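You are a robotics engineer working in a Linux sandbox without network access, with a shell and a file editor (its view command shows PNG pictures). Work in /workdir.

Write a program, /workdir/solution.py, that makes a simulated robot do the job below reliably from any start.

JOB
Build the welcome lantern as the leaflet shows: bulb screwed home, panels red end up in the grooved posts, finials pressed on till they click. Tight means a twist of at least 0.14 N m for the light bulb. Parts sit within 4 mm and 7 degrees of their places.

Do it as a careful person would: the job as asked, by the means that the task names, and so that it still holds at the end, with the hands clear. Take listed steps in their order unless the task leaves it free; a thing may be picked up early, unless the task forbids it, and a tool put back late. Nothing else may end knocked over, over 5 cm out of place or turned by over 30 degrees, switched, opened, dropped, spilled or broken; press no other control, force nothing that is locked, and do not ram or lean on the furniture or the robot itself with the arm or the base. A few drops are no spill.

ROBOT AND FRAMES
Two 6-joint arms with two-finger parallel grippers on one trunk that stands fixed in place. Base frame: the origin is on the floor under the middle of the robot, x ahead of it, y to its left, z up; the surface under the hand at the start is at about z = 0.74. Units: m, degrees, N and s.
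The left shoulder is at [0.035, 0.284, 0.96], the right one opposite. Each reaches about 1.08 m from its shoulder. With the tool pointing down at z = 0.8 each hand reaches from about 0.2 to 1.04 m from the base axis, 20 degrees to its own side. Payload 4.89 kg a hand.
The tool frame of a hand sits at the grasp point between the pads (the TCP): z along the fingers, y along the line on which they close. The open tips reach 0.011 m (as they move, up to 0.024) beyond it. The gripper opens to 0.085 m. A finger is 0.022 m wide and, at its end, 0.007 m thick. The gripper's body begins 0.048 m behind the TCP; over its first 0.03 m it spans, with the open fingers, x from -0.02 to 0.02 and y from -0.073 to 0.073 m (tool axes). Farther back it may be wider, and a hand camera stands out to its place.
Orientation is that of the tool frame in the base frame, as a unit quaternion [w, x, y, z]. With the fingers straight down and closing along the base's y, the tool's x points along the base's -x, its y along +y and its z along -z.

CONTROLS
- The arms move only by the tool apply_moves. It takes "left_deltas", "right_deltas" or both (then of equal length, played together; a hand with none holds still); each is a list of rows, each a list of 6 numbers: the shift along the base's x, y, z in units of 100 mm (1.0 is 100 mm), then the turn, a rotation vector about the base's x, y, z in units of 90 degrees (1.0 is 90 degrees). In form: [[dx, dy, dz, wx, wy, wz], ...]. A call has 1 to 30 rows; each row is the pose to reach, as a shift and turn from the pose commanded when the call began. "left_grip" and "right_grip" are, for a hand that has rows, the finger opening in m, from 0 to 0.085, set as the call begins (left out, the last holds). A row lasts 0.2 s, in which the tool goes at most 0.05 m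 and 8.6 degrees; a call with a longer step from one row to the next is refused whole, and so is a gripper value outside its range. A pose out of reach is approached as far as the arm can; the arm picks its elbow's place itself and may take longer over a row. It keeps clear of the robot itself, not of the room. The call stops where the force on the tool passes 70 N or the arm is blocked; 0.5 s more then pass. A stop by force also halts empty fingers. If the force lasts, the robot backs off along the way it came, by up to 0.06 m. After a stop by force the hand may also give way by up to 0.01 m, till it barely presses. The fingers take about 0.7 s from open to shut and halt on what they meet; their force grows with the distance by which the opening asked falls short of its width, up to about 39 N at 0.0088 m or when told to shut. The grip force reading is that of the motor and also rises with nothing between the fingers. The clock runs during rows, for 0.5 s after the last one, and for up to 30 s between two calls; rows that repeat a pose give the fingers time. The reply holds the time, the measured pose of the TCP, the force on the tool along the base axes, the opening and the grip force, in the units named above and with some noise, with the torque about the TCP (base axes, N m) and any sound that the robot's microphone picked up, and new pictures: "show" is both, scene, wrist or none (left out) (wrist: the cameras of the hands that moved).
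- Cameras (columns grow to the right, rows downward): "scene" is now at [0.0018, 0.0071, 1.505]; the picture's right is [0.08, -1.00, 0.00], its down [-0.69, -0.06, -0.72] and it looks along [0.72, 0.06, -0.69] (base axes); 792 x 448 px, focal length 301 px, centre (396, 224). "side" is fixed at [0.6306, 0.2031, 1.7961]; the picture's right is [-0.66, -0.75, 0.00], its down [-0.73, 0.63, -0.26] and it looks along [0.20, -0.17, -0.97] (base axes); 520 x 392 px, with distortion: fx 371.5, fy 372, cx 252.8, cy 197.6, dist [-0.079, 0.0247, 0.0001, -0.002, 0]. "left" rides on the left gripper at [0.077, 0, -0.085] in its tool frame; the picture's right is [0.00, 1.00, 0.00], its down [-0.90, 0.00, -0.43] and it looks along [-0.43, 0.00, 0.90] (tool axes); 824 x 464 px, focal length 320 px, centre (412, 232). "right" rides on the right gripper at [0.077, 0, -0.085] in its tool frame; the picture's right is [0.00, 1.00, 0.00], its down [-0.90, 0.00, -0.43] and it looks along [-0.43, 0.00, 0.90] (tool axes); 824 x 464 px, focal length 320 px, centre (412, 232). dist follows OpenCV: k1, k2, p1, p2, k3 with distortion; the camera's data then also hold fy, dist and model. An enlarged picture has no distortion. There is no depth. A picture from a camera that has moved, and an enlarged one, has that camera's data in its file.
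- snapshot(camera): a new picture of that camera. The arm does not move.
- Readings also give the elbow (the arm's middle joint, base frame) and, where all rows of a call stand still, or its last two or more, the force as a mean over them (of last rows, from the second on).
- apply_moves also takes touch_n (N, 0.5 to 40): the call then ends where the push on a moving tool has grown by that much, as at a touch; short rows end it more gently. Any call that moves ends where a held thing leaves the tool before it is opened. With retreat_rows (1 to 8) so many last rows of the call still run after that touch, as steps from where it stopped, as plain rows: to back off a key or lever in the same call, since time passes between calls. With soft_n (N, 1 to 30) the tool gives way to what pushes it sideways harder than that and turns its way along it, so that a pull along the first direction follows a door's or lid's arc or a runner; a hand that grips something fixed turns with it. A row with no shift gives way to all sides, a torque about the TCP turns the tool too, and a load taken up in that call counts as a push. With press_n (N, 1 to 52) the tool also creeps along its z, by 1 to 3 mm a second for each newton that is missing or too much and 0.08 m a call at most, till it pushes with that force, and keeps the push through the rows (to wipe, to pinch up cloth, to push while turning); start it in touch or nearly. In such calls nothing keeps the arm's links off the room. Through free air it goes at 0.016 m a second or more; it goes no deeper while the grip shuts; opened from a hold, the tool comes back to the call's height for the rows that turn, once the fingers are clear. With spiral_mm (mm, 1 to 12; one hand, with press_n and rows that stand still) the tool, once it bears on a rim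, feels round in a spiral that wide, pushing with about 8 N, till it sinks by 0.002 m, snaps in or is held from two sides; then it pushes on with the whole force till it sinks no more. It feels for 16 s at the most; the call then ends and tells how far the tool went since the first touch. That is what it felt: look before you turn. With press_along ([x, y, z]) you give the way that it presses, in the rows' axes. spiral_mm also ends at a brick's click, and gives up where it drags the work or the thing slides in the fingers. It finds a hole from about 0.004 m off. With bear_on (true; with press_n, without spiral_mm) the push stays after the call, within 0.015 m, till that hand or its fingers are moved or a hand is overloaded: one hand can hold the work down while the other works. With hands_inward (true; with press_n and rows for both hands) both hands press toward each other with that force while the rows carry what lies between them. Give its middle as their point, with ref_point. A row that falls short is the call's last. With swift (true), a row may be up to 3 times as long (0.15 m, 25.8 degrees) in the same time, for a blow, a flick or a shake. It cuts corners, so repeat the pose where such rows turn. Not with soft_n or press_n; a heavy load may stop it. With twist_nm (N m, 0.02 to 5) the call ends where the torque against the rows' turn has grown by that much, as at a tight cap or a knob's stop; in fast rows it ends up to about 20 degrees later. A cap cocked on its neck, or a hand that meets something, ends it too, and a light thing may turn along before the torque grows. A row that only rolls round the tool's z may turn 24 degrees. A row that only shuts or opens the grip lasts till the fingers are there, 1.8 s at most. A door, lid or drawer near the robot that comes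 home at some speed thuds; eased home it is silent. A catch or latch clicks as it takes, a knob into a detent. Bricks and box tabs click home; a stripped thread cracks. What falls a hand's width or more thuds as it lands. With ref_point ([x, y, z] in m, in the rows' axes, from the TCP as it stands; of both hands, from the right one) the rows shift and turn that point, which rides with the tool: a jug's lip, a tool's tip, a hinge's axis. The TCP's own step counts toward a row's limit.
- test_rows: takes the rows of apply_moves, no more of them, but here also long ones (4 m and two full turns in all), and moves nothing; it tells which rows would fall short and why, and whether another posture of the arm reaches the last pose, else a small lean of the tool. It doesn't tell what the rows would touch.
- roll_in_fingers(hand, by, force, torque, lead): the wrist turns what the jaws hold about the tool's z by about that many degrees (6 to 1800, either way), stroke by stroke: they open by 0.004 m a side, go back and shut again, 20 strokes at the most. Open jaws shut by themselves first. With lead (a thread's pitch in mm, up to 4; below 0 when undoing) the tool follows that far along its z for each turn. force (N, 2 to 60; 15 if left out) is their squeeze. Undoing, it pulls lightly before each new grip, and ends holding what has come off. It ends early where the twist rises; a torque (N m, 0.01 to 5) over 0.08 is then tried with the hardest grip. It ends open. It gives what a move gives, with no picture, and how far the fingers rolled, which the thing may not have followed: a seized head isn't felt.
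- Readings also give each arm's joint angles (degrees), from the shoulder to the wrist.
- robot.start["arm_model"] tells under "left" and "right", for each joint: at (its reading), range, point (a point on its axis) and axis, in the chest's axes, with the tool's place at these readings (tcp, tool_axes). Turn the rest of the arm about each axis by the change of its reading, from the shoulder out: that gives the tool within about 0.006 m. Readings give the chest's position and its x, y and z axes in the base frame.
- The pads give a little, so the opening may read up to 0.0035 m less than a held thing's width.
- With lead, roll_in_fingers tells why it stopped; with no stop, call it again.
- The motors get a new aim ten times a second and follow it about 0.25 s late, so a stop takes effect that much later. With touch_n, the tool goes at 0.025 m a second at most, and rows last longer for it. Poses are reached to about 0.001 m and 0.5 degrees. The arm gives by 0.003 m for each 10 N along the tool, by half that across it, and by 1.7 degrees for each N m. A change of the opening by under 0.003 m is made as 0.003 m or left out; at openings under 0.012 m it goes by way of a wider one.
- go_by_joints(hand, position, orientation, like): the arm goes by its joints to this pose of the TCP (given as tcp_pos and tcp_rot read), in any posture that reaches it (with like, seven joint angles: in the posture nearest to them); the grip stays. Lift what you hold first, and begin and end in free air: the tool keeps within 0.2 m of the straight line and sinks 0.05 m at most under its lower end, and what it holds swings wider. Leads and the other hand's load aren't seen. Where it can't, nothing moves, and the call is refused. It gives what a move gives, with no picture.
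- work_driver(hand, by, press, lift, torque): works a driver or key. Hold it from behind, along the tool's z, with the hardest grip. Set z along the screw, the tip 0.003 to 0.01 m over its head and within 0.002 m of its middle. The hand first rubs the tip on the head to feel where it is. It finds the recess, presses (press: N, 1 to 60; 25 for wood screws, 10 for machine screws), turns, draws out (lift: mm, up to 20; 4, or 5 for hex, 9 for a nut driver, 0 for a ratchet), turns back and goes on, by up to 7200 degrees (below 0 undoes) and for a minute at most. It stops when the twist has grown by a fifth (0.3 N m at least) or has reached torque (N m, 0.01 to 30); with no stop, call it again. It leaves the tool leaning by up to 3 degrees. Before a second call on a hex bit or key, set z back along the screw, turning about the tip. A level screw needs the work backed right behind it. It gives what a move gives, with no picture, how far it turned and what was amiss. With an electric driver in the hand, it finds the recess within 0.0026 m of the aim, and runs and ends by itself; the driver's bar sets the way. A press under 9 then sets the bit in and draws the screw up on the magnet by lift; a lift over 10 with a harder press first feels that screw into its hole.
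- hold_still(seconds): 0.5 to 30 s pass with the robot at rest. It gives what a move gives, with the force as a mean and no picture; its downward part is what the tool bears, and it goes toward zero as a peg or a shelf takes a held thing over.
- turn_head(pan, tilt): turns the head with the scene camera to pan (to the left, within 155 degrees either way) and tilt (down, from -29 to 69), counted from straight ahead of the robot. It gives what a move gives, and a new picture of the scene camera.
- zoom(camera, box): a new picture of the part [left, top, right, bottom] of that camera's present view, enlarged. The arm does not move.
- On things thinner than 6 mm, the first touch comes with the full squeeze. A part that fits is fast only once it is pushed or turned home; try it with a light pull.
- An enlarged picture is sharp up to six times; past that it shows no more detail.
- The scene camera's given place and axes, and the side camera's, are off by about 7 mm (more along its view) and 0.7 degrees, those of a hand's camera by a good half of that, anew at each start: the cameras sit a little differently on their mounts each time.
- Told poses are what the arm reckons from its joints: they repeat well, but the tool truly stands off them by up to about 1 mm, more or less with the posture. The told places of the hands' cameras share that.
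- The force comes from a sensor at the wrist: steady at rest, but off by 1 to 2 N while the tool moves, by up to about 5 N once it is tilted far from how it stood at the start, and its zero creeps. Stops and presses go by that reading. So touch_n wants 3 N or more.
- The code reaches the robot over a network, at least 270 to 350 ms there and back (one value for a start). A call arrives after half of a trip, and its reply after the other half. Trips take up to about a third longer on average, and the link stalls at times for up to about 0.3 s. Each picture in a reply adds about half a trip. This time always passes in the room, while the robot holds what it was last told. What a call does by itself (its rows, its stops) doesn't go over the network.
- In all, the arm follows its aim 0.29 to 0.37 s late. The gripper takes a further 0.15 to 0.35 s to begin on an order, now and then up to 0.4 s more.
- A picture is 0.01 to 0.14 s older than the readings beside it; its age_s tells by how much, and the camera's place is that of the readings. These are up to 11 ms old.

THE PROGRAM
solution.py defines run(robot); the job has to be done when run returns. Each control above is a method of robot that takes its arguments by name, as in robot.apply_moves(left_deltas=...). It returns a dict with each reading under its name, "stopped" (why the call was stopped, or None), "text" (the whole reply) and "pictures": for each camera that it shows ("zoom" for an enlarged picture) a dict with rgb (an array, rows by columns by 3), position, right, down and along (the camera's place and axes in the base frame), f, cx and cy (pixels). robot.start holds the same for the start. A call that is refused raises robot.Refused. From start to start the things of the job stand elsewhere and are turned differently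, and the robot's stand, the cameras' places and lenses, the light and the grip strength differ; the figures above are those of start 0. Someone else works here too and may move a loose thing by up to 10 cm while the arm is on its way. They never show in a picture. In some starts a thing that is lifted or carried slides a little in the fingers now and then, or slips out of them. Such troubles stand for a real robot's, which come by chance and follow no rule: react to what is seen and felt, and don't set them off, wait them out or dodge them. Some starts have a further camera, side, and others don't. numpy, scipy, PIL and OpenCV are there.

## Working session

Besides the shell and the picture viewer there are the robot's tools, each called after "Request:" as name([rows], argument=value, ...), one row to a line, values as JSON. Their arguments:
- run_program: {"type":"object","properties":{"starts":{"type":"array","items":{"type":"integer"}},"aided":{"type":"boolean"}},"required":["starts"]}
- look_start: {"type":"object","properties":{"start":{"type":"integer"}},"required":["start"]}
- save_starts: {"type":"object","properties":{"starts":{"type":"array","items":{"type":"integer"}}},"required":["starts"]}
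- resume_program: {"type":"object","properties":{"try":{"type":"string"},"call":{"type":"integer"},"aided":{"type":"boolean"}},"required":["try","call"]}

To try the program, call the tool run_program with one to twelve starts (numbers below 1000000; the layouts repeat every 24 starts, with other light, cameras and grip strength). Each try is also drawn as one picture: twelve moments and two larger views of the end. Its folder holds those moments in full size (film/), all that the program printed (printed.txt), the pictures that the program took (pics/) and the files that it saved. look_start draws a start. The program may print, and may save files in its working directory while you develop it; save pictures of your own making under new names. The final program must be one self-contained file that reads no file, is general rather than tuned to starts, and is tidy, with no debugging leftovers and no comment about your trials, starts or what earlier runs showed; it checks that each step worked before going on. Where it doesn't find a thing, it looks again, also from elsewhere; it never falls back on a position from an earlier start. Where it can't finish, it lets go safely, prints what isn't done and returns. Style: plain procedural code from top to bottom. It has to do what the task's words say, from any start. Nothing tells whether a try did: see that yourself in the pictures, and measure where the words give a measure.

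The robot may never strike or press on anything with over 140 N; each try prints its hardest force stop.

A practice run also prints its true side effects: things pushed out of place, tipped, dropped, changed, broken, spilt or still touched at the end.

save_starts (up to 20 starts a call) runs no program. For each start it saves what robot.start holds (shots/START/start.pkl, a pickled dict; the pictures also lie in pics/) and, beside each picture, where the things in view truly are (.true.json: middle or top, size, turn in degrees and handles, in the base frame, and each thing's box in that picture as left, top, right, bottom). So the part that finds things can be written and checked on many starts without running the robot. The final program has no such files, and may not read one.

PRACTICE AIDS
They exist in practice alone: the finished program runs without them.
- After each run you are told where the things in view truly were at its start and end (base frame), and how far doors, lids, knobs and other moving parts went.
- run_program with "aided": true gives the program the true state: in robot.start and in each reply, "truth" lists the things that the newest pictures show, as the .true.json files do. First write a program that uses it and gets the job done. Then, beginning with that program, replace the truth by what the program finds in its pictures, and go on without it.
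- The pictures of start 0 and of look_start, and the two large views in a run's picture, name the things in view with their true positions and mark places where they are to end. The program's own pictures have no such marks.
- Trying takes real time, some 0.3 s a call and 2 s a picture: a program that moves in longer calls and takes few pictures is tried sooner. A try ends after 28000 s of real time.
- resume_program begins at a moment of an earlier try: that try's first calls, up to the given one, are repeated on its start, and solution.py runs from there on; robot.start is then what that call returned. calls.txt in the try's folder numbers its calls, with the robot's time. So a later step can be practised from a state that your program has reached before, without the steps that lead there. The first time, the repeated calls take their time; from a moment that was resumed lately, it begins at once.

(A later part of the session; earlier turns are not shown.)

```bash
cd /workdir && cat dev/p5_handling.py
```

```text
# ---------------------------------------------------------------- choosing grips

STANDOFF = shift(z=-0.045)
SPINS = [turn(Z, a) for a in range(0, 360, 15)]
QUARTERS = [turn(Z, a) for a in range(0, 360, 90)]
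# Round parts: the point that the pads take. Others: all such points, as poses with z toward the hand, and their costs.
GRIP_POINT = {"base": (0, 0, 0.016), "ring": (0, 0, 0.007), "bulb": (0, 0, 0), "finial": (0, 0, 0.016)}
HOLDS = {
    "post": [(shift(z=-depth) @ Q, 25 * (depth - 0.02)) for depth in (0.02, 0.045, 0.07, 0.1) for Q in QUARTERS],
    "panel": [(shift(z=-0.064) @ turn(Y, a) @ shift(x, 0, half - 0.012) @ Q, 25 * abs(x))
              for a, half in ((0, 0.064), (90, 0.049), (180, 0.064), (270, 0.049))
              for x in (0, -0.025, 0.025) for Q in QUARTERS[::2]],
    "frame": [(R @ shift(x, -0.0585, -0.004) @ Q, 25 * abs(x))
              for R in QUARTERS for x in (0, -0.018, 0.018) for Q in QUARTERS[::2]],
}
# How far the fingers may reach below the point that they take, and how far the tool may lean.
UNDERREACH = {"base": 0.012, "ring": 0.005, "bulb": 0.013, "post": 0.008, "panel": 0.012, "frame": 0.0032,
              "finial": 0.0078}
STEEPEST = {"post": 92, "panel": 98}
# How far a part is lifted to come free, and how high over its place it is lined up.
LIFT = {"post": 0.025, "panel": 0.03}
HOVER = {"ring": 0.038, "bulb": 0.02, "post": 0.027, "panel": 0.156, "frame": 0.03, "finial": 0.021}
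# How far from its final height a part may be when it counts as put in.
SEATED = {"ring": 0.004, "bulb": 0.005, "post": 0.004, "panel": 0.004, "frame": 0.004, "finial": 0.007}
# Where a part is aimed, beside its measured place, in one attempt after the other.
AIMS = [(0, 0), (0, 0), (0.0008, 0), (0, 0.0008), (-0.0008, 0), (0, -0.0008), (0, 0)]
# For each place in the lantern, the poses in which a part may sit there, in the base's own frame.
PLACES = {
    "ring": [SPINS],
    "bulb": [[shift(z=0.068) @ S for S in SPINS]],
    "post": [[Q @ shift(-0.055, -0.055, 0.13)] for Q in QUARTERS],
    "panel": [[Q @ shift(0, -0.055, 0.128) @ S for S in QUARTERS[::2]] for Q in QUARTERS],
    "frame": [[shift(z=0.138) @ Q for Q in QUARTERS]],
    "finial": [[Q @ shift(-0.055, -0.055, 0.138) @ S for S in SPINS] for Q in QUARTERS],
}


def gap_for(name):
    return WIDTH[kind_of(name)] + (0.014 if kind_of(name) in ("finial", "post") else 0.02)


def grips_for(name, T, askew=False):
    """Tool poses that hold the part at T, and a cost for each. With askew it may sit slanted or off centre."""
    kind = kind_of(name)
    tilts = np.arange(-120, 121, 7.5) if kind == "post" else np.arange(-60, 61, 7.5)
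    if kind in HOLDS:
        choices = [(T @ H @ pointing(0, tilt), cost + min(abs(tilt) / 60, 1) ** 2)
                   for H, cost in HOLDS[kind] for tilt in tilts]
    else:
        point, axis = apply(T, GRIP_POINT[kind]), T[:3, 2]
        along = heading(axis) if 20 < lean(T) < 160 else 0
        choices = [at(point, pointing(along + yaw, tilt)) for yaw in range(0, 360, 15) for tilt in tilts]
        limit = {"finial": 1.1, "bulb": 0.5, "ring": 0.35}.get(kind, 0.1) if askew else 0.1
        offsets = lattice((0, -0.006, 0.006), [0], (0, -0.005)) if askew else [(0, 0, 0)]
        choices = [(G @ shift(*offset), 2 * slant + (0.7 < slant < 0.99) + 200 * np.linalg.norm(offset))
                   for G in choices if (slant := abs(G[:3, 1] @ axis)) < limit for offset in offsets]
    grips, costs = map(np.array, zip(*choices))
    lowest = 0.011 * (abs(grips[:, 2, 0]) + abs(grips[:, 2, 2]))
    raised = np.maximum(lowest - np.minimum(UNDERREACH[kind], grips[:, 2, 3] - TABLE - 0.003), 0)
    grips[:, :3, 3] += raised[:, None] * unit(Z - grips[:, 2:3, 1] * grips[:, :3, 1])
    grips = grips @ shift(z=0.011 - fingertip(WIDTH[kind] - 0.002))
    if kind in ("bulb", "finial") and lean(T) > 30:
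        costs = costs + ((grips @ turn(Y, -38))[:, :3, 2] @ T[:3, 2]) ** 4
    for G in bad_grips:
        alike = (np.linalg.norm(grips[:, :3, 3] - G[:3, 3], axis=1) < 0.012) & (grips[:, :3, 2] @ G[:3, 2] > 0.98)
        costs = costs + 1.5 * (alike & (abs(grips[:, :3, 1] @ G[:3, 1]) > 0.9))
    body = gripper_balls(gap_for(name))
    body = body[body[:, 2] < -0.04]
    clear = (distance_to(placed(grips, body[:, :3]), name, T) - body[:, 3]).min(1) > 0.002
    return grips[clear], costs[clear]


def strain(hand, T, steepest=62):
    """How awkward tool poses are for the arm; infinite where they are out of its reach."""
    Q = posture(hand, T)
    stretch, swing, roll = np.hypot(Q[:, 1], Q[:, 2]), np.degrees(Q[:, 4]), np.degrees(Q[:, 5])
    tilt = lean(np.reshape(T, (-1, 4, 4)) @ DOWN)
    cost = (tilt / 45) ** 2 + (np.maximum(stretch - 0.76, 0) / 0.045) ** 2 + (swing / 70) ** 4 + (roll / 170) ** 4
    cost += 2 * rise(SIDE[hand] * swing, 50, 56)
    return np.where(within_reach(Q) & (tilt < steepest), cost, np.inf)


def crowding(hand, T, width, ignore):
    """A cost for how close the open hand comes to things at these poses, on its way in and on its way up."""
    room = np.ones(len(T))
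    for U in (T, T @ shift(z=-0.022), T @ STANDOFF, shift(z=0.015) @ T):
        left = room > 0.0008
        gaps = clearance(hand, posture(hand, U[left]), width, ignore, grazing=True, other=parked(OTHER[hand]))
        room[left] = np.minimum(room[left], gaps)
    return np.where(room > 0.0008, (np.maximum(0.009 - room, 0) / 0.004) ** 2, np.inf)


def awkwardness(hand, T, width, ignore, steepest=62):
    """Strain and crowding together."""
    costs = strain(hand, T, steepest)
    costs[np.isfinite(costs)] += crowding(hand, T[np.isfinite(costs)], width, ignore)
    return costs


def choose(name, goals, hover, askew=False, hands=tuple(SIDE)):
    """The best hand, grip and goal (its index) for taking a part to one of the goals, given as (pose, cost)."""
    if not goals:
        return None
    kind, best = kind_of(name), (np.inf, None)
    poses, extra = map(np.array, zip(*goals))
    for hand in hands:
        # A part may have turned a little in the fingers, so the tool may lean more once it is held.
        steepest = STEEPEST.get(kind, 72 if hand in held else 62)
        if hand in held:
            grips, costs, T = tool(hand)[None], np.zeros(1), tool(hand) @ held[hand][1]
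        else:
            T = things[name]
            grips, costs = grips_for(name, T, askew)
            costs = costs + sum(weight * strain(hand, poses, steepest) for weight, poses in (
                (1, grips), (0.05, grips @ STANDOFF), (0.05, shift(z=LIFT.get(kind, 0.015)) @ grips)))
            costs += 2 * max(-SIDE[hand] * T[1, 3], 0)
            grips, costs = grips[costs < np.inf], costs[costs < np.inf]
            if len(grips):
                costs += crowding(hand, grips, gap_for(name), [name, "spacer"] if kind == "frame" else [name])
        cheapest = np.argsort(costs)[:min(np.isfinite(costs).sum(), 400)]
        grips, costs = grips[cheapest], costs[cheapest]
        if not len(grips):
            continue
        ends = (poses[None] @ inv(T) @ grips[:, None]).reshape(-1, 4, 4)
        total = (costs[:, None] + extra).ravel() + sum(strain(hand, shift(z=z) @ ends, steepest) for z in (0, hover)) / 2
        order = np.argsort(total)
        for batch in np.array_split(order[:min(np.isfinite(total).sum(), 2000)], 10):
            if len(batch) and total[batch[0]] < best[0]:
                ignore = [name, "base"] if kind == "ring" else [name]
                cost = total[batch] + crowding(hand, ends[batch], gap_for(name), ignore)
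                if cost.min() < best[0]:
                    k = batch[cost.argmin()]
                    best = (cost.min(), (hand, grips[k // len(poses)], k % len(poses)))
    return best[1]


# ---------------------------------------------------------------- picking up and putting down

def pick_up(hand, name, grip):
    """From the standoff: closes the fingers on the part and lifts it."""
    kind = kind_of(name)
    near = grip @ shift(z=-0.02)
    touched = straight(hand, near, 0.008, touch_n=6)
    if not touched:
        settle(hand, near)
        touched = straight(hand, grip, 0.004, touch_n=6)
    if touched: log('   touched', (inv(grip) @ tool(hand))[:3, 3].round(4), force(hand)) #D
    if touched and apart(tool(hand), grip)[0] < 0.0035:
        touched = straight(hand, shift(z=0.0015) @ tool(hand))
    if not touched:
        set_grip(hand, 0)
    log('   closed on', name, opening(hand), now[hand + '_grip_force'], force(hand), 'off', (inv(grip) @ tool(hand))[:3, 3].round(4)); now['t grip'] = now['t'] #D
    if touched or not 0.6 * WIDTH[kind] < opening(hand) < WIDTH[kind] + (0.008 if kind == "finial" else 0.002):
        bad_grips.append(grip)
        set_grip(hand, gap_for(name))
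        straight(hand, grip @ STANDOFF)
        raise Trouble(f"the fingers did not close on the {kind}")
    T = things.pop(name)
    now.update({"taken from": T, "held width": WIDTH[kind]})
    held[hand] = (name, shift(*(inv(tool(hand)) @ grip)[:3, 3] * [1, 0, 1]) @ inv(grip) @ T)
    straight(hand, shift(z=LIFT.get(kind, 0.015)) @ tool(hand), 0.006)


def nearer_hand(name):
    return min(SIDE, key=lambda hand: np.linalg.norm(things[name][:3, 3] - shoulder(hand)))


def take(name, goals, hover, askew=False):
    """Goes to a part, measures it and picks it up. Returns the hand, or None if no grip leads to a goal."""
    plan = choose(name, goals(), hover, askew)
    hand = plan[0] if plan else nearer_hand(name)
    for _ in SIDE:
        views, sure = inspect(hand, name)
        if not sure and not askew:
            return None
        if name == "bulb" and things[name][2, 3] < TABLE + 0.005:
            raise Trouble("the bulb stands on its head, where it cannot be taken safely")
        plan = choose(name, goals(), hover, askew, [hand]) or choose(name, goals(), hover, askew, [OTHER[hand]])
        if plan is None or plan[0] == hand:
            break
        hand = plan[0]
    if plan is None:
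        return None
    park(OTHER[hand])
    travel(hand, plan[1] @ STANDOFF, gap_for(name))
    views.append(take_picture(hand, extent(name, things[name])))
    examine(name, views)
    grip = min(grips_for(name, things[name], askew)[0], key=lambda G: np.dot(apart(G, plan[1]), (1, 0.002)))
    log('   grip', name, hand, fmt(grip @ DOWN), np.round(apart(grip, plan[1]), 4)) #D
    distance, angle = apart(grip, plan[1])
    if distance > 0.012 or angle > 15:
        raise Trouble(f"the {kind_of(name)} has moved")
    straight(hand, grip @ STANDOFF)
    pick_up(hand, name, grip)
    return hand


def let_go(hand):
    name, grip = held.pop(hand)
    things[name] = tool(hand) @ grip
    set_grip(hand, gap_for(name))
    straight(hand, tool(hand) @ STANDOFF, 0.008)


def carry(hand, goal):
    """Takes a held part to a pose. A long one may have slid down in the fingers, so it comes down by feel."""
    if kind_of(held[hand][0]) not in ("post", "panel"):
        return travel(hand, goal)
    higher = [shift(z=z) @ goal for z in (0.025, 0.018, 0.01)]
    travel(hand, next((T for T in higher if within_reach(posture(hand, T), ARM_SPAN + 0.003)[0]), goal))
    if straight(hand, goal, 0.005, rest=2, touch_n=5):
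        straight(hand, shift(z=0.012) @ tool(hand), 0.005, rest=2)


def lower(hand, goal):
    """Lowers the hand till it touches; returns how far above the goal that is."""
    if tool(hand)[2, 3] - goal[2, 3] > 0.035:
        if straight(hand, shift(z=0.01) @ goal, 0.005, rest=0, touch_n=5):
            return tool(hand)[2, 3] - goal[2, 3]
    straight(hand, shift(z=-0.004) @ goal, 0.002, touch_n=4)
    return tool(hand)[2, 3] - goal[2, 3]


def free_spots(name, near, room):
    """Places on the table with that much room round them, nearest to the given point first."""
    grid = np.array([(x, y, TABLE + 0.01) for x in np.arange(0.58, 0.9, 0.01) for y in np.arange(-0.6, 0.61, 0.01)])
    grid = grid[(inland(grid) > (0.07 if name == "base" else 0.11)) & (distance_to_things(grid, [name]) > room)]
    return sorted(grid * [1, 1, 0] + TABLE * Z, key=lambda p: np.linalg.norm(p[:2] - near[:2]))


def set_down(hand, goals, leeway=1.0):
    """Puts what the hand holds at one of the goals, unless it touches down higher than the leeway allows."""
    name = held[hand][0]
    plan = choose(name, goals, 0.015, hands=[hand])
    if plan is None:
        raise Trouble(f"there is no place to put the {kind_of(name)} down")
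    P = goals[plan[2]][0]
    above = shift(z=0.025 if name == "base" else 0.015) @ P @ inv(held[hand][1])
    carry(hand, above)
    left = lower(hand, P @ inv(held[hand][1]))
    log('   set down', name, fmt(P), 'left', round(left, 4)) #D
    if left > leeway:
        straight(hand, shift(z=0.01) @ above, 0.006)
        raise Trouble(f"something lies under the {kind_of(name)}")
    let_go(hand)
    things[name] = P


def open_places(name, rest, avoid):
    """Goals at which a part rests in the open, away from the points to avoid, its top toward the nearer shoulder."""
    kind, goals = kind_of(name), []
    rolls = QUARTERS[::2] if lean(rest) == 0 or kind == "panel" else QUARTERS if kind == "post" else SPINS
    # What stands tall may topple, so it is kept farther from the table's edge.
    ahead = 0.79 if extent(name, rest)[:, 2].max() > 0.1 else 0.7
    for hand in SIDE:
        spots = free_spots(name, np.array([ahead, 0.3 * SIDE[hand]]), 0.1 if kind in HOLDS else 0.06)
        for spot in itertools.islice((p for p in spots if np.linalg.norm(avoid - p, axis=1).min() > 0.06), 1):
            facing = heading(shoulder(hand) - spot)
            goals += [(shift(*spot) @ turn(Z, facing + a) @ rest @ S, bool(lean(rest)) * (a / 35) ** 2)
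                      for a in range(-90, 91, 15) for S in rolls]
    return goals


def caught_in_frame(name):
    """Whether a small part lies in the window of the loose frame."""
    if name not in small_loose_parts() or "frame" not in things or "frame" in mounted:
        return False
    x, y, z = middle(name, inv(things["frame"]) @ things[name])
    return max(abs(x), abs(y)) < 0.045 and z < 0.012


def lay_aside(name, avoid):
    """Lays a loose part in the open. If it cannot be taken, it is freed from the frame or pushed toward the open."""
    rests = {"frame": RESTING["frame"][1:], "finial": RESTING["finial"][:2]}.get(kind_of(name), RESTING[kind_of(name)][:1])
    goals = [goal for rest in rests for goal in open_places(name, rest, avoid)]
    hand = take(name, lambda: goals, 0.015, askew=True)
    if hand is not None:
        set_down(hand, goals)
    elif caught_in_frame(name):
        lay_aside("frame", avoid)
    else:
        shove(name)


def put_back(hand):
    """Puts a held part where it came from, or in the open. A post does not go back into its narrow hole."""
    name = held[hand][0]
    kind, lantern = kind_of(name), extent("base", now["base was"])
    bad_grips.append(now["taken from"] @ inv(held[hand][1]))
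    standing = shift(z=-extent(name, UPRIGHT)[:, 2].min())
    goals = [(P, cost + 10) for P, cost in open_places(name, standing, lantern)]
    if lean(RESTING[kind][0]):
        goals += [(P, cost + 3) for P, cost in open_places(name, RESTING[kind][0], lantern)]
    set_down(hand, goals + [(now["taken from"], 0)] * (kind != "post"))


def free_places(kind):
    taken = {slot for name, (slot, _) in mounted.items() if kind_of(name) == kind}
    return [(slot, T) for slot, poses in enumerate(PLACES[kind]) if slot not in taken for T in poses]


def bring_over(hand, places):
    """Brings the held part over the place, of those given as (pose, cost), that suits its seat in the fingers best."""
    name, grip = held[hand]
    kind = kind_of(name)
    park(OTHER[hand])
    goals = [(things["base"] @ T, cost) for T, cost in places]
    slack = shift(z=0.0035 if kind == "finial" else 0)
    stay = [np.dot(apart(shift(z=HOVER[kind]) @ P, tool(hand) @ grip), (1, 0.001)) < 0.06 for P, _ in goals]
    plan = choose(name, [(slack @ P, cost - 2 * close) for (P, cost), close in zip(goals, stay)], HOVER[kind], hands=[hand])
    if plan is None:
        raise Trouble(f"the {kind} cannot be brought to its place")
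    carry(hand, shift(z=HOVER[kind]) @ goals[plan[2]][0] @ inv(grip))
    return places[plan[2]][0]


def insert(hand, places):
    """Brings the held part to one of these places in the lantern and lets it go there."""
    name = held[hand][0]
    kind = kind_of(name)
    above = shift(z=HOVER[kind])
    place = bring_over(hand, places)
    for x, y in AIMS:
        for moves in range(3):
            if apart(tool(OTHER[hand]), parked(OTHER[hand]))[0] < 0.02:
                watch(hand)
            measure_held(hand)
            aim = shift(x, y) @ things["base"] @ place @ inv(held[hand][1])
            distance, angle = apart(tool(hand), above @ aim)
            if distance < 0.005 and angle < 3 * (1 + moves):
                break
            place = bring_over(hand, places)
        else:
            continue
        for _ in range(2):
            try:
                straight(hand, above @ aim, 0.005)
                settle(hand, above @ aim)
                left = lower(hand, aim)
                break
            except InTheWay:
                straight(hand, above @ aim, 0.005)
                park(OTHER[hand])
                left = 1
        log('   lowered', name, 'left', round(left, 4), force(hand), 'side', ((tool(hand)[:3, 3] - aim[:3, 3]) * 1000).round(1)) #D
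        if left < (0.006 if kind == "finial" else 0.003):
            let_go(hand)
            things[name] = shift(z=max(-left, 0)) @ things[name]
            return
        straight(hand, above @ aim, 0.005)
    raise Trouble(f"the {kind} does not go into its place")


def seat_of(name):
    """The free place in the lantern in which the part sits, as (slot, pose in the base's frame), or None."""
    kind = kind_of(name)
    for slot, place in free_places(kind):
        offset, angle = difference(things["base"] @ place, things[name])
        if np.linalg.norm(offset[:2]) < 0.003 and abs(offset[2]) < SEATED[kind] and np.linalg.norm(angle) < 9:
            return slot, place
    return None


def check_standing(hand, name):
    """Looks whether a part is where it was let go."""
    points = extent(name, things[name])
    views = [take_picture(h, points) for h in SIDE if h == hand or apart(tool(h), parked(h))[0] > 0.02]
    for view in views:
        del view["around"][name]
    fits = [refine(name, things[name], [view], UPRIGHT, (0.001, 0.001, 0.0005, 1, 1, 1), (10, 6, 3, 3)) for view in views]
    for view, fit in zip(views, fits): note('seated ' + name, view['hand'], view, [(name, fit[0])], fit[1]) #D
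    T, share = max(fits, key=lambda fit: fit[1])
    if share < 0.5 or apart(T, things[name])[0] > 0.004:
        del things[name]
        raise Trouble(f"the {kind_of(name)} does not sit in its place")


def note_if_seated(name):
    """Counts the part as mounted if it sits in a free place of the lantern."""
    seat = seat_of(name)
    if seat:
        mounted[name] = seat
        place_base(things["base"])
    return bool(seat)


def mount(name):
    """Puts a part into the lantern. Where no grip leads there, it is first put where it can be taken better."""
    kind = kind_of(name)
    lantern = extent("base", things["base"])
    if tries[name] > 3 and caught_in_frame(name):
        return lay_aside("frame", lantern)
    if seat_of(name) and inspect(nearer_hand(name), name)[1] and note_if_seated(name):
        return
    places, stopgaps = [(T, 0) for _, T in free_places(kind)], []
    if kind == "post":
        # The far corners come first, so that no post has to be carried over another.
        places = [(T, 15 * (0.7 - apart(things["base"] @ T, things["post rack"])[0])) for T, _ in places]
        # If need be a post goes in with its grooves wrong, to be taken anew and turned.
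        stopgaps = [(T @ Q, cost + 4) for T, cost in places for Q in QUARTERS[1:]]
    aims = places + stopgaps * int(lean(things[name]) > 15)
    hand = take(name, lambda: [(things["base"] @ T, cost) for T, cost in aims], HOVER[kind])
    if hand is None:
        return rescue_panel(name) if kind == "panel" else lay_aside(name, lantern)
    insert(hand, places + stopgaps)
    check_standing(hand, name)
    note_if_seated(name)
```

```bash
cd /workdir && cat dev/p6_fallen.py dev/p7_job.py
```

```text
# ---------------------------------------------------------------- parts that no grip reaches

def on_fingertips(yaw, tilt, width):
    """The tool pose in which the fingertips, at this opening, stand on the origin."""
    return shift(z=0.011 * abs(np.sin(np.radians(tilt)))) @ pointing(yaw, tilt) @ shift(z=-fingertip(width))


def drag(hand, G, motions):
    """Presses the fingertips lightly on a part, at the tool pose G, and draws them through these motions."""
    straight(hand, shift(z=-0.005) @ G, 0.003, touch_n=3)
    pressing = {"press_n": 5, "press_along": [0, 0, -1]}
    play(hand, [tool(hand)] * 3, **pressing)
    corners = [M @ tool(hand) for M in [UPRIGHT] + motions]
    play(hand, [P for A, B in zip(corners, corners[1:]) for P in between(A, B, 0.005)] + corners[-1:], **pressing)
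    return tool(hand) @ inv(corners[0])


def strokes(name):
    """Ways to slide a part toward the open, as (cost, first and last place of the fingertips, whether they press on it)."""
    T, before = things[name], tries["shove " + name]
    skin, centre = extent(name, T), middle(name, T) * [1, 1, 0]
    shadow = skin * [1, 1, 0] + (TABLE + 0.003) * Z
    tips = np.vstack([circle(0.009, z, n=8) for z in (0, 0.02, 0.04)])
    # The light spacer goes along with what lies on it, so such a part is pushed only a little.
    on_spacer = distance_to(extent("spacer", things["spacer"]), name, T).min() < 0.003
    # A post veers off when it is pushed, so one that lies on the table is rather dragged by its upper side.
    to_drag = kind_of(name) == "post" and skin[:, 2].max() < TABLE + 0.024
    backs, lengths = np.arange(0, 0.11, 0.002), np.arange(0.02, 0.045 if on_spacer else 0.19, 0.01)
    sunk = min(distance_to_things(skin, [name]).min(), 0) - 0.002
    # What stands in a hole or a slot would take its rack along.
    if sunk < -0.005 and lean(T) < 15:
        return
    for direction, aside in itertools.product(circle(1, 0), (0, -0.006, 0.006)):
        moves = lengths[:, None, None] * direction
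        ends = centre + moves[:, 0]
        free = np.logical_and.accumulate(distance_to_things(skin + moves, [name]).min(1) > sunk)
        reach = np.min([np.linalg.norm((ends - shoulder(hand))[:, :2], axis=1) for hand in SIDE], 0)
        hemmed = rise(-distance_to_things(shadow + moves, [name]), -0.05, 0)
        costs = (10 * abs(lengths - 0.04 - 0.02 * before) + 200 * abs(aside) + 0.3 * before * chance.random()
                 + 2 * hemmed.max(1) + 4 * hemmed.mean(1) + 2 * (hemmed.max(1) > 0.94)
                 + 30 * np.maximum(reach - 0.8, 0) + 20 * rise(-inland(ends), -0.09, -0.02))
        for along in (0, -0.03, 0.03, -0.056, 0.056) if to_drag and free.any() and not aside else ():
            k, spot = np.where(free, costs, np.inf).argmin(), centre + along * T[:3, 2] + (TABLE + 0.02) * Z
            yield costs[k] - 3 + 30 * abs(along), spot, spot + moves[k, 0], True
        for height in np.arange(TABLE + 0.0015, skin[:, 2].max() - 0.0015, 0.002):
            trail = centre + aside * np.cross(Z, direction) + height * Z - backs[:, None] * direction
            met = distance_to(trail[:, None] + np.arange(0.0015, 0.02, 0.002)[:, None] * Z, name, T).min(1) < 0.0003
            if not met.any():
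                continue
            way = trail[met][-1] + np.r_[-0.02, -0.01, 0, lengths - 0.008][:, None] * direction
            clear = np.logical_and.accumulate(distance_to_things(way[:, None] + tips, [name]).min(1) > 0.001)[3:]
            if (free & clear).any():
                k = np.where(free & clear, costs, np.inf).argmin()
                yield costs[k], way[0], way[k + 3], False
            if (clear >= free).all():
                break


def shove(name):
    """Slides a part with the shut fingertips off what it leans on, out of a corner, or nearer."""
    slants = list(itertools.product(range(0, 360, 15), range(-60, 61, 15)))
    to_push = np.array([on_fingertips(yaw, tilt, 0) for yaw, tilt in slants])
    to_drag = np.array([pointing(yaw, tilt) @ shift(-0.011 * np.sign(tilt), 0, -fingertip(0)) for yaw, tilt in slants])
    best = (np.inf, None)
    for (cost, first, last, dragged), hand in itertools.product(sorted(strokes(name), key=lambda stroke: stroke[0]), SIDE):
        turns = to_drag if dragged else to_push
        poses = shift(*first) @ turns
        costs = cost + awkwardness(hand, poses, 0, [name] * dragged) / 4 + strain(hand, poses @ STANDOFF) / 20
        for point in np.linspace(first, last, 7)[1:]:
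            left = costs < best[0]
            costs[left] += awkwardness(hand, shift(*point) @ turns[left], 0, [name]) / 24
        if costs.min() < best[0]:
            best = (costs.min(), (hand, poses[costs.argmin()], last - first, dragged))
    if best[1] is None:
        raise Trouble(f"the {kind_of(name)} is out of reach")
    hand, G, motion, dragged = best[1]
    tries["shove " + name] += 1
    park(OTHER[hand])
    travel(hand, G @ STANDOFF, 0)
    set_grip(hand, 0)
    del things[name]
    if dragged:
        straight(hand, shift(z=0.005) @ G, 0.004, touch_n=4)
        drag(hand, G, [shift(*motion)])
    else:
        if straight(hand, G, 0.004, touch_n=4):
            G = shift(z=0.001) @ tool(hand)
        settle(hand, G)
        straight(hand, shift(*motion) @ G, 0.005, touch_n=7)
    log('   shove', name, hand, dragged, fmt(G @ DOWN), motion.round(3), 'went', (tool(hand) - G)[:3, 3].round(3), now['stopped'], force(hand)) #D
    straight(hand, shift(*-0.004 * unit(motion)) @ tool(hand) @ STANDOFF, 0.008, touch_n=10)


# A panel is too wide for the fingers, so one that lies flat is dragged till its red end juts over the table's edge.
# Its state is a turn, a distance from that edge and a place along it, counted in steps.
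TURNS, DEPTHS, ALONG = np.arange(-180, 180, 15), np.arange(0.026, 0.56, 0.01), np.arange(-0.62, 0.625, 0.01)
# It follows the fingertips round only while it also moves on.
MOVES = [(a, i * (1 + abs(a)), j * (1 + abs(a))) for a in (-1, 0, 1) for i in (-1, 0, 1) for j in (-1, 0, 1) if i or j]
DRAG_GAP = 0.079


def flat_pose(angle, depth, along):
    return now["table"] @ shift(depth, along) @ turn(Z, angle) @ RESTING["panel"][0]


def flat_state(T):
    local = inv(now["table"]) @ T
    across = np.cross(local[:3, 0], Z) * np.sign(local[2, 1])
    return heading(across), *middle("panel", local)[:2]


def lies_flat(T):
    return abs(T[2, 1]) > 0.997 and middle("panel", T)[2] < TABLE + 0.006


def drag_costs(name):
    """For each state of the panel, how much it is to be shunned. Small parts count little: they can be laid aside."""
    fine = lattice(np.arange(-0.064, 0.65, 0.005), np.arange(-0.71, 0.712, 0.005), [0.003]).reshape(143, -1, 3)
    points, inner = apply(now["table"], fine), np.s_[18:17 + 2 * len(DEPTHS):2, 18:17 + 2 * len(ALONG):2]
    any_room, room = [distance_to_things(points, [name] + others).astype(np.float32) for others in ([], small_loose_parts())]
    far = 8 * rise(np.min([np.linalg.norm((points - shoulder(hand))[..., :2], axis=2) for hand in SIDE], 0), 0.9, 1.02)
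    costs = []
    for angle in TURNS:
        footprint = np.zeros((35, 35), np.uint8)
        corners = 17 + apply(turn(Z, angle), oblong(0.064, 0.049, 0))[:, 1::-1] / 0.005
        cv2.fillConvexPoly(footprint, corners.round().astype(np.int32), 1)
        gap, any_gap = cv2.erode(room, footprint), cv2.erode(any_room, footprint)
        overlap = cv2.filter2D(rise(-room, -0.005, 0), -1, footprint / footprint.sum())
        cost = (1 + far + 2 * rise(-any_gap, -0.012, 0) + 2 * rise(-gap, -0.02, 0) + 60 * rise(-gap, -0.004, 0)
                + 1500 * overlap)
        costs.append(cost[inner] + 20 * (DEPTHS[:, None] < 0.07) * (abs(wrap(angle - 180)) > 15))
    return np.array(costs)


def way_to_edge(name):
    """The states through which the panel is best dragged to a place where a hand can take it."""
    costs = drag_costs(name)
    offered = np.array([flat_pose(180, DEPTHS[0], y) for y in ALONG])
    grips = [offered @ shift(z=-0.012) @ S @ pointing(0, tilt) @ shift(z=-0.016)
             for S in QUARTERS[::2] for tilt in (0, -22, 22)]
    values = np.full(np.add(costs.shape, (0, 4, 4)), np.inf)
    inner = values[:, 2:-2, 2:-2]
    taking = np.min([awkwardness(hand, G, gap_for(name), [name], 98) + strain(hand, G @ STANDOFF, 98)
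                     for hand in SIDE for G in grips], 0)
    inner[0, 0] = costs[0, 0] + 5 * np.maximum.reduce([np.roll(taking, k) for k in (-1, 0, 1)])
    for _, (a, i, j) in itertools.product(range(30), MOVES):
        onward = np.roll(values, -a, 0)[:, 2 + i:2 + i + len(DEPTHS), 2 + j:2 + j + len(ALONG)]
        np.minimum(inner, onward + costs * np.hypot(i, j), out=inner)
    angle, depth, along = flat_state(things[name])
    way = [(abs(wrap(TURNS - angle)).argmin(), abs(DEPTHS - depth).argmin(), abs(ALONG - along).argmin())]
    while way[-1][:2] != (0, 0):
        a, i, j = way[-1]
        way.append(min((((a + da) % len(TURNS), i + di, j + dj) for da, di, dj in MOVES),
                       key=lambda s: values[s[0], s[1] + 2, s[2] + 2] + costs[way[-1]] * np.hypot(s[1] - i, s[2] - j)))
        if len(way) > 100 or not np.isfinite(values[way[-1][0], way[-1][1] + 2, way[-1][2] + 2]):
            raise Trouble("there is no way to drag the panel")
    return [(TURNS[a], DEPTHS[i], ALONG[j]) for a, i, j in way]


def choose_press(name, motions):
    """The hand and pose in which the open fingertips best take the panel through these motions; and how many of them."""
    T = things[name]
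    face = T @ shift(z=-0.064) @ turn(X, -90 * np.sign(T[2, 1])) @ shift(z=0.002)
    tips, best = oblong(0.011, DRAG_GAP / 2 + 0.007, 0), (np.inf, None)
    feet = [shift(x, y) @ S for x in (0, -0.015, 0.015, -0.035, 0.035)
            for y in (0, -0.015, 0.015, -0.03, 0.03, -0.048, 0.048) for S in SPINS[::2]]
    feet = [F for F in feet if (abs(apply(F, tips)[:, :2]) < (0.047, 0.06)).all()]
    choices = [(face @ F, face @ F @ on_fingertips(0, tilt, DRAG_GAP), (tilt / 25) ** 2 + 400 * (F[:2, 3] ** 2).sum())
               for F in feet for tilt in range(-45, 46, 15)]
    feet, poses, extra = map(np.array, zip(*choices))
    for hand in SIDE:
        costs = extra + strain(hand, shift(z=0.04) @ poses)
        for count, M in enumerate([UPRIGHT] + motions):
            costs[inland(placed(M @ feet, tips)).min(1) < 0.008] = np.inf
            left = np.isfinite(costs)
            costs[left] += awkwardness(hand, M @ poses[left], DRAG_GAP, [name]) / 4
            if count and costs.min() - 3 * count < best[0]:
                best = (costs.min() - 3 * count, (hand, poses[costs.argmin()], count))
    if best[1] is None:
        raise Trouble("the fallen panel is out of reach")
    return best[1]


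def drag_stroke(name, way):
    """Presses the fingertips lightly on the panel, and drags it over the first steps of the way."""
    T = things[name]
    motions = [flat_pose(*step) @ inv(T) for step in way[1:6] or way]
    hand, G, count = choose_press(name, motions)
    park(OTHER[hand])
    travel(hand, shift(z=0.025) @ G, DRAG_GAP)
    things[name] = flat_pose(*flat_state(drag(hand, G, motions[:count]) @ T))
    log('   stroke', hand, np.round(flat_state(T), 3).tolist(), count, 'of', len(way) - 1, np.round(flat_state(motions[count - 1] @ T), 3).tolist(), force(hand)) #D
    straight(hand, shift(z=0.05) @ tool(hand), touch_n=8)
    return hand


def drag_to_edge(name):
    """Drags a flat panel to the table's edge, looking after each stroke."""
    things[name] = flat_pose(*flat_state(things[name]))
    for _ in range(14):
        way = way_to_edge(name)
        swept = np.vstack([extent(name, flat_pose(*step)) for step in way[2:] or way])
        for other in small_loose_parts():
            if distance_to(swept, other, things[other]).min() < 0.002 and tries["clear " + other] < 2:
                tries["clear " + other] += 1
                return lay_aside(other, swept)
        hand = drag_stroke(name, way)
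        T = things[name]
        view = take_picture(hand, extent(name, T), 0.03)
        guesses = [turn_about(T, a, middle(name, T)) for a in sorted(range(-45, 46, 3), key=abs)]
        things[name], share = best_fit(name, guesses, [view], UPRIGHT, (0.005, 0.005, 0, 0, 0, 5), (X, Y), 0.025)
        note('dragged', hand, view, [(name, things[name])], share) #D
        if share < 0.5:
            del things[name]
            raise Trouble("the panel did not follow the fingers")
        angle, depth, _ = flat_state(things[name])
        if abs(wrap(angle - 180)) < 9 and depth < DEPTHS[0] + 0.006:
            return


def rescue_panel(name):
    """Brings a fallen panel a step nearer to where its red end can be taken."""
    goals = [(flat_pose(angle, depth, y) @ S, abs(wrap(angle - 180)) / 90)
             for y in np.arange(-0.55, 0.56, 0.05) for S in QUARTERS[::2]
             for angle, depth in ((180, 0.026), (90, 0.014), (-90, 0.014), (0, 0.026))]
    goals = [(P, cost) for P, cost in goals if distance_to_things(extent(name, P), [name]).min() > 0.02]
    if lies_flat(things[name]):
        drag_to_edge(name)
    elif choose(name, goals, 0.015) and (hand := take(name, lambda: goals, 0.015)):
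        set_down(hand, goals)
    else:
        shove(name)


# ---------------------------------------------------------------- the steps of the job

ORDER = ("ring", "bulb", "post", "panel", "frame", "finial")
BUILDING_SPOT = np.array([0.71, 0.0])


def tool_over(point, name, width, beyond, tilts=(0,)):
    """The hand and the pose, as upright as may be, that put a point so far beyond the TCP at this place on a part."""
    best = (np.inf, None, None)
    poses = np.array([at(point, pointing(yaw, tilt)) for yaw in range(-90, 91, 15) for tilt in tilts]) @ shift(z=-beyond)
    for hand in SIDE:
        costs = awkwardness(hand, poses, width, [name]) + strain(hand, shift(z=0.04) @ poses) + lean(poses @ DOWN) / 3
        if costs.min() < best[0]:
            best = (costs.min(), hand, poses[costs.argmin()])
    if best[1] is None:
        raise Trouble(f"the {kind_of(name)} is out of reach")
    park(OTHER[best[1]])
    return best[1:]


def find_base_again(hand):
    """Measures the base after it was handled, which may have turned it."""
    B = things["base"]
    view = look_from_elsewhere(hand, "base", B, [])
    B, share = best_fit("base", [turn_about(B, a) for a in sorted(range(-32, 33, 4), key=abs)], [view], UPRIGHT,
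                        (0.01, 0.01, 0, 0, 0, 5), (X, Y), 0.012)
    note('base again', hand, view, [('base', B)], share) #D
    if share < 0.55:
        del things["base"]
        raise Trouble("the base is not where it was seen")
    place_base(B)


def bring_base_near():
    """Sets the base where both hands reach all round the lantern."""
    small = {name: things.pop(name) for name in small_loose_parts()}
    spots = free_spots("base", BUILDING_SPOT, 0.12)
    things.update(small)
    if not spots or farthest(spots[0]) > farthest(things["base"][:3, 3]) - 0.02:
        return

    def in_the_way(name):
        return name not in things or np.linalg.norm((middle(name, things[name]) - spots[0])[:2]) < 0.135

    for name in filter(in_the_way, small):
        lay_aside(name, spots[0] + lattice(*[np.linspace(-0.11, 0.11, 5)] * 2, [0]))
    if any(map(in_the_way, small)):
        raise Trouble("the spot for the base may not be clear yet")
    goals = [(at(spots[0] + 0.03 * Z, things["base"]), 0)]
    hand = take("base", lambda: goals, 0.025)
    if hand is not None:
        set_down(hand, goals, 0.006)
        find_base_again(hand)


def farthest(point):
    return max(np.linalg.norm((point - shoulder(hand))[:2]) for hand in SIDE)


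def bulb_height(hand):
    """How far the middle of the globe is above the base."""
    T = things["bulb"]
    view = look_from_elsewhere(hand, "bulb", T, [], SLANTED)
    seat = mounted.pop("bulb")
    place_base(things["base"])
    B, _ = fit_base(dict(view, around={}), 0.003)
    T, _ = best_fit("bulb", [B @ shift(z=0.062)], [dict(view, around={"base": B})], UPRIGHT,
                    (0.0003, 0.0003, 0.005, 0, 0, 0), (Z, 0 * Z), 0.008)
    note('bulb height', hand, view, [('bulb', T)], _); log('   bulb height', T[2, 3] - B[2, 3]) #D
    mounted["bulb"] = seat
    place_base(things["base"])
    return T[2, 3] - B[2, 3]


def tighten_bulb():
    """Screws the bulb in till it is tight, and looks whether it has gone down all the way."""
    hand, G = tool_over(things["bulb"][:3, 3], "bulb", 0.06, 0.004)
    travel(hand, shift(z=0.045) @ G, 0.06)
    straight(hand, shift(z=0.02) @ G)
    settle(hand, shift(z=0.02) @ G)
    stopped = straight(hand, G, 0.004, touch_n=6)
    for _ in range(5):
        stopped = stopped or call("roll_in_fingers", hand=hand, by=600, force=15, torque=0.22, lead=2.8)["stopped"]
    log('   screwed', stopped, G[2, 3] - tool(hand)[2, 3]) #D
    straight(hand, shift(z=0.05) @ tool(hand), grip=0.06)
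    find_base_again(hand)
    height = bulb_height(hand)
    mounted["bulb"] = (0, shift(z=height))
    place_base(things["base"])
    if "hold nothing" in (stopped or ""):
        del mounted["bulb"], things["bulb"]
        place_base(things["base"])
    if "torque asked for" not in (stopped or "") or height > 0.0635:
        raise Trouble("the bulb is not screwed home")


def press_finial(name):
    """Presses a finial with the shut fingertips, harder and harder, till it clicks."""
    hand, G = tool_over(things[name][:3, 3] + 0.025 * Z, name, 0, fingertip(0), (0, 7, 14, 21))
    travel(hand, shift(z=0.03) @ G, 0)
    set_grip(hand, 0)
    now["clicked"] = False
    high = lower(hand, G)
    for push in (12, 20, 28, 36, 44, 52, 52):
        if now["clicked"] or not -0.003 < high < 0.007:
            break
        play(hand, [tool(hand)] * 4, press_n=push, press_along=[0, 0, -1])
    log('   pressed', name, 'first touch', round(high, 4), 'push', push, 'now', round(tool(hand)[2, 3] - G[2, 3], 4), now['clicked']) #D
    home = now["clicked"] or -0.003 < high < 0.007 and tool(hand)[2, 3] - G[2, 3] < 0.0008
    # The first rise is partly used up in taking the push off the arm.
    for _ in range(2):
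        straight(hand, shift(z=0.03) @ G, 0.006)
    if not home:
        del mounted[name], things[name]
        place_base(things["base"])
        raise Trouble("a finial did not click")


def get_to_know_the_table():
    """Finds the large things, calibrates both hands' cameras on the base, and then finds everything."""
    views = look_round(tries["survey"] > 1)
    things.clear()
    locate(views, NAMES[:5])
    for hand in SIDE:
        calibrate(hand)
    B = things["base"]
    things.clear()
    locate(views, NAMES)
    place_base(B if apart(B, things["base"])[0] < 0.01 else things["base"])


def look_again():
    """Finds what is lost, and what may have been pushed."""
    views = look_round(True)
    for name in [name for name in LARGE_THINGS if name in things and name not in mounted]:
        things[name], share = best_fit(name, [things[name]], views, UPRIGHT, (0.003, 0.003, 0, 0, 0, 3), (X, Y), 0.006)
        log('  still there?', name, fmt(things[name]), round(share, 2)) #D
        if share < 0.62:
            del things[name]
    lost = [name for name in NAMES if name not in things and kind_of(name) in PLACES and name not in mounted]
    for name in small_loose_parts():
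        del things[name]
    if "base" not in things:
        for name in mounted:
            things.pop(name, None)
        locate(views, ["base"])
        done.discard("base")
    place_base(min((things["base"] @ Q for Q in QUARTERS), key=lambda B: apart(B, now["base was"])[1]))
    locate(views, NAMES, lost)


def next_step(last):
    """The next thing to do, as (title, function, arguments); None when all is done."""
    if "survey" not in done:
        return "survey", get_to_know_the_table, ()
    search = "search", look_again, ()
    if "base" not in things or last == "trouble" or last != "search" and any(name not in things for name in NAMES):
        return search
    if "base" not in done and not mounted and farthest(things["base"][:3, 3]) > 0.79 and tries["base"] < 8:
        return "base", bring_base_near, ()
    for kind in ORDER:
        now["turn"] = kind
        names = [name for name in NAMES if kind_of(name) == kind]
        for name in names:
            if name in mounted and f"{name} fast" not in done and kind in ("bulb", "finial"):
                return (f"{name} fast", tighten_bulb, ()) if kind == "bulb" else (f"{name} fast", press_finial, (name,))
        loose = [name for name in names if name in things and name not in mounted]
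        if loose:
            name = min(loose, key=lambda name: (not seat_of(name), tries[name] // 4))
            return name, mount, (name,)
        if any(name not in things for name in names):
            return search
    return None


def feel_along(hand, goal):
    """A gentle straight move that goes as far as it can."""
    with contextlib.suppress(Trouble):
        straight(hand, goal, 0.006, touch_n=5 if hand in held else 10)


def back_off(hand):
    """Draws the hand back along its fingers; where it would catch on something that way, also aside, or not at all."""
    def room(goal):
        way = np.array([T] + between(T, goal, 0.005))
        return min(clearance(hand, posture(hand, way), opening(hand), grazing=True).min().round(3), 0.003)

    T = tool(hand)
    goals = [shift(*aside) @ T @ STANDOFF for aside in (0.01 * Z, *circle(0.03, 0.01, n=8))]
    feel_along(hand, max([goal for goal in goals if within_reach(posture(hand, goal))[0]] + [T], key=room))


def come_clear():
    """Puts back what a hand holds, or else lowers it onto what is under it, and draws both hands away."""
    for hand in SIDE:
        if hand not in held and opening(hand) < 0.08 and tool(hand)[2, 3] < TABLE + 0.35:
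            back_off(hand)
    for hand, (name, _) in list(held.items()):
        with contextlib.suppress(Trouble):
            park(OTHER[hand])
            put_back(hand)
        if hand in held:
            feel_along(hand, shift(z=-0.25) @ tool(hand))
        if hand in held:
            with contextlib.suppress(Trouble):
                let_go(hand)
            del things[name]
    for hand in SIDE:
        try:
            park(hand)
        except Trouble:
            back_off(hand)


def run(robot):
    """Takes the steps in the leaflet's order. After a trouble it comes clear, looks round anew and tries again."""
    now.update(robot.start, robot=robot, table=shift(0.45, 0, TABLE))
    if RESUME: load_state(robot, RESUME) #D
    title = None
    while (step := next_step(title)) and tries[step[0]] < (30 if step[0] == "search" else 12):
        title, action, arguments = step
        tries[title] += 1
        log('=====', title, now['t']) #D
        try:
            action(*arguments)
            done.add(title)
        except (Trouble, LookupError, ValueError) as trouble:
            if not isinstance(trouble, Trouble): log(__import__("traceback").format_exc()) #D
            print(f"{title}: {trouble}")
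            log('TROUBLE', title, trouble); call('zoom', camera='scene', box=[236, 90, 556, 290]) #D
            come_clear()
            title = "trouble"
    come_clear()
    call('zoom', camera='scene', box=[296, 140, 496, 280]) #D
    undone = [name for name in NAMES if kind_of(name) in ORDER
              and (name not in mounted or kind_of(name) in ("bulb", "finial") and f"{name} fast" not in done)]
    print("Not done: " + ", ".join(undone) if undone else "The lantern is built.")
```

```bash
cd /workdir && ls runs/069_start269 | head -20; ls runs/069_start269/pics | grep png | head -40; ls runs/069_start269/pics | grep png | tail -60; cat runs/069_start269/printed.txt | tail -30; sed -n 10,45p runs/069_start269/calls.txt | cut -c1-150; cat dev/t73.py; cat dev/sim.py
```

```text
calls.txt
film
film.png
pics
printed.txt
solution.py
000_left.png
000_right.png
000_scene.png
000_side.png
004_left.png
007_left.png
010_left.png
014_right.png
017_right.png
020_right.png
025_zoom.png
028_zoom.png
032_zoom.png
035_zoom.png
037_zoom.png
040_zoom.png
045_zoom.png
047_zoom.png
051_zoom.png
053_zoom.png
056_zoom.png
060_zoom.png
063_zoom.png
065_zoom.png
068_zoom.png
085_left.png
087_left.png
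090_left.png
093_right.png
096_right.png
098_right.png
102_zoom.png
104_zoom.png
106_zoom.png
122_zoom.png
124_zoom.png
127_zoom.png
129_zoom.png
141_zoom.png
142_zoom.png
804_zoom.png
806_zoom.png
809_zoom.png
811_zoom.png
814_left.png
816_left.png
818_left.png
821_right.png
823_right.png
825_right.png
828_zoom.png
830_zoom.png
833_left.png
835_left.png
837_left.png
840_right.png
843_right.png
845_right.png
848_zoom.png
850_zoom.png
853_left.png
855_left.png
857_left.png
860_right.png
862_right.png
864_right.png
867_zoom.png
869_zoom.png
872_left.png
875_left.png
877_left.png
880_right.png
882_right.png
884_right.png
887_zoom.png
890_zoom.png
893_left.png
895_left.png
897_left.png
900_right.png
902_right.png
904_right.png
907_zoom.png
910_zoom.png
912_zoom.png
914_zoom.png
917_left.png
919_left.png
921_left.png
924_right.png
926_right.png
928_right.png
931_zoom.png
933_zoom.png
936_left.png
938_left.png
940_left.png
943_right.png
945_right.png
947_right.png
base: the finial slipped out of the fingers
post 1: the post slipped out of the fingers
finial 2: the finial slipped out of the fingers
finial 4: the finial is not where it was seen
finial 4: the finial is out of reach
finial 4: the finial is not where it was seen
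finial 4: the finial is out of reach
finial 4: the finial is not where it was seen
finial 4: the finial is out of reach
finial 4: the finial is not where it was seen
finial 4: the finial is not where it was seen
finial 4: the finial is not where it was seen
finial 4: the finial is not where it was seen
finial 4: the finial is out of reach
finial 4: the finial is not where it was seen
Not done: finial 4
10 29.3 s snapshot
11 35.3 s apply_moves
12 35.6 s snapshot
13 41.6 s apply_moves
14 41.9 s snapshot
15 47.3 s apply_moves
16 64.8 s apply_moves
17 65.2 s zoom
18 69.9 s apply_moves
19 70.3 s zoom
20 77.8 s apply_moves
21 79.8 s apply_moves
22 80.2 s zoom
23 84.1 s apply_moves
24 84.4 s zoom
25 88.6 s apply_moves
26 88.9 s zoom
27 92.2 s apply_moves
28 92.5 s zoom
29 99.2 s apply_moves
30 105.9 s apply_moves
31 106.2 s zoom
32 110.7 s apply_moves
33 111.1 s zoom
34 118.6 s apply_moves
35 120.0 s apply_moves
36 120.3 s zoom
37 124.8 s apply_moves
38 125.2 s zoom
39 129.5 s apply_moves
40 129.8 s zoom
41 137.4 s apply_moves
42 140.4 s apply_moves
43 140.7 s zoom
44 172.0 s apply_moves
45 172.3 s zoom
# planning only: a part lies somewhere (hemmed in); does the plan lead on?  args kind:layout
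import sys; ARGS=sys.argv[1:]; sys.argv=sys.argv[:1]; __name__='x'
exec(open('/workdir/dev/sim.py').read())
_shove=shove
def shove(name):
    T=things[name]; _shove(name); l=[x for x in LOG if 'shove' in x][-1]
    m=np.array([float(v) for v in l.split('[')[1].split(']')[0].split()]); dragged='True' in l
    things[name]=shift(*(m if dragged else m-0.012*unit(m)))@T; SH.append('D' if dragged else 'P')
for a in ARGS:
    kind,k=a.split(':'); k=int(k); rng=np.random.default_rng(k)
    setup(k); name=kind+' %d'%rng.integers(1,5) if kind in('post','finial') else kind; go(until=name)
    keep=(dict(things),dict(mounted)); keepdone=set(done)
    for trial in range(int(os.environ.get('N',8))):
        things.clear(); things.update(keep[0]); mounted.clear(); mounted.update(keep[1]); tries.clear(); held.clear(); bad_grips.clear(); barred.clear(); LOG.clear(); SH=[]
        for h in SIDE: settool(h,parked(h))
        while True:
            scatter(name,rng,((.6,-.35),(1.08,.4)),0.0005, RESTING[kind][0])
            if distance_to_things(extent(name,things[name]),[name]).min()<0.012: break
        T0=things[name].copy(); out=''; t0=time.time()
        for n in range(8):
            tries[name]+=1
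            try: mount(name)
            except Trouble as e: out+=str(e)+'; '; come_clear()
            if name in mounted or out.count(";")>3: break
        aside=[l.split('(')[0].split('down')[1].strip() for l in LOG if 'set down' in l]
        print(a,trial,fmt(T0),'OK' if name in mounted else 'FAIL',n+1,''.join(SH),aside,out,'%.0fs'%(time.time()-t0),flush=True)
        if name not in mounted: plan_picture([(name,T0)],f'/tmp/fail_{kind}_{k}_{trial}.png')
# planning-only simulator: perfect knowledge, no pictures
exec(open('/workdir/dev/off.py').read())
import time
LOG=[]
def log(*a): LOG.append(' '.join(map(str,a)))
def note(*a): pass
def call(control, **a):
    now['text']=''; now['t']=now.get('t',0)+1; stopped=None
    if control=='apply_moves':
        for h in SIDE:
            if h+'_deltas' in a:
                r=np.array(a[h+'_deltas'][-1]); T=tool(h); w=opening(h)
                if h+'_grip' in a:
                    w=a[h+'_grip']
                    if w==0 and now.get('aim'): w=WIDTH[kind_of(now['aim'])]
                settool(h, at(T[:3,3]+r[:3]/10, turn(r[3:]*90)@T), w)
                if not within_reach(posture(h,tool(h)),0.817)[0]: log('UNREACH',h,fmt(tool(h)@DOWN)); now['bad']=now.get('bad',0)+1
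        if 'press_n' in a: now['clicked']=True
    if control=='roll_in_fingers': stopped='torque asked for'
    return {'stopped':stopped,'text':''}
for h in SIDE: now[h+'_force']=[0,0,0]; now[h+'_grip_force']=0
now['ncall']=0; now['stopped']=None
def save_state(tag): pass
def take_picture(hand, points=None, margin=0): return camera_at(hand, tool(hand), opening(hand))
def examine(name, views): now['aim']=name; return len(views)>1
def read_grooves(name, T, views): return T, True
def measure_held(hand): pass
def find_base_again(hand):
    look_from_elsewhere(hand,'base',things['base'],[]); place_base(things['base'])
def bulb_height(hand):
    look_from_elsewhere(hand, "bulb", things['bulb'], [], SLANTED); return 0.0606
def lower(hand, goal): straight(hand, goal); return 0.0
def check_standing(hand, name): pass
def look_again(): raise RuntimeError('lost')
LAY=pickle.load(open('/workdir/dev/layouts.pkl','rb'))
def setup(k, seed=None):
    tries.clear(); barred.clear(); bad_grips.clear(); things.clear(); mounted.clear(); held.clear(); LOG.clear(); now['bad']=0; now['t']=0
    T,now['table'],now['table top']=LAY[k]; things.update({n:U.copy() for n,U in T.items()}); place_base(things['base'])
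    for h in SIDE: settool(h,parked(h))
    if seed is not None:
        rng=np.random.default_rng(seed)
        for n in small_loose_parts(): del things[n]
        for n in ['ring','bulb']+['finial %d'%i for i in (1,2,3,4)]: scatter(n,rng)
def scatter(n,rng,box=((.61,-.45),(1.04,.33)),room=0.025,rest=None):
    things.pop(n,None)
    while True:
        R=RESTING[kind_of(n)][int(n=='finial 3')] if rest is None else rest
        U=shift(*rng.uniform(*box),TABLE)@turn(Z,rng.uniform(0,360))@R
        P=extent(n,U)
        if distance_to_things(P).min()>room and inland(P).min()>.02 and np.hypot(*U[:2,3])<1.06: things[n]=U; return
def go(until=None):
    done.clear(); done.add('survey'); out=[]
    while (step:=next_step(None)) and len(out)<2:
        title,action,args=step
        if title==until: break
        tries[title]+=1
        if tries[title]>5: out.append(title+' loops'); break
        log('=====',title); where=fmt(things[title]) if title in things else ''
        try: action(*args); done.add(title)
        except Trouble as e:
            out.append(f'{title} {where}: {e}'); come_clear()
    return out
if __name__=='__main__':
    for a in sys.argv[1:]:
        k,seed=(list(map(int,a.split(':')))+[None])[:2]
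        t0=time.time(); setup(k,seed); out=go()
        print(a,out or 'ok','aside',[l.split('(')[0].split('down')[1].strip() for l in LOG if 'set down' in l],'unreach',now['bad'],'%.0fs'%(time.time()-t0),flush=True)
```

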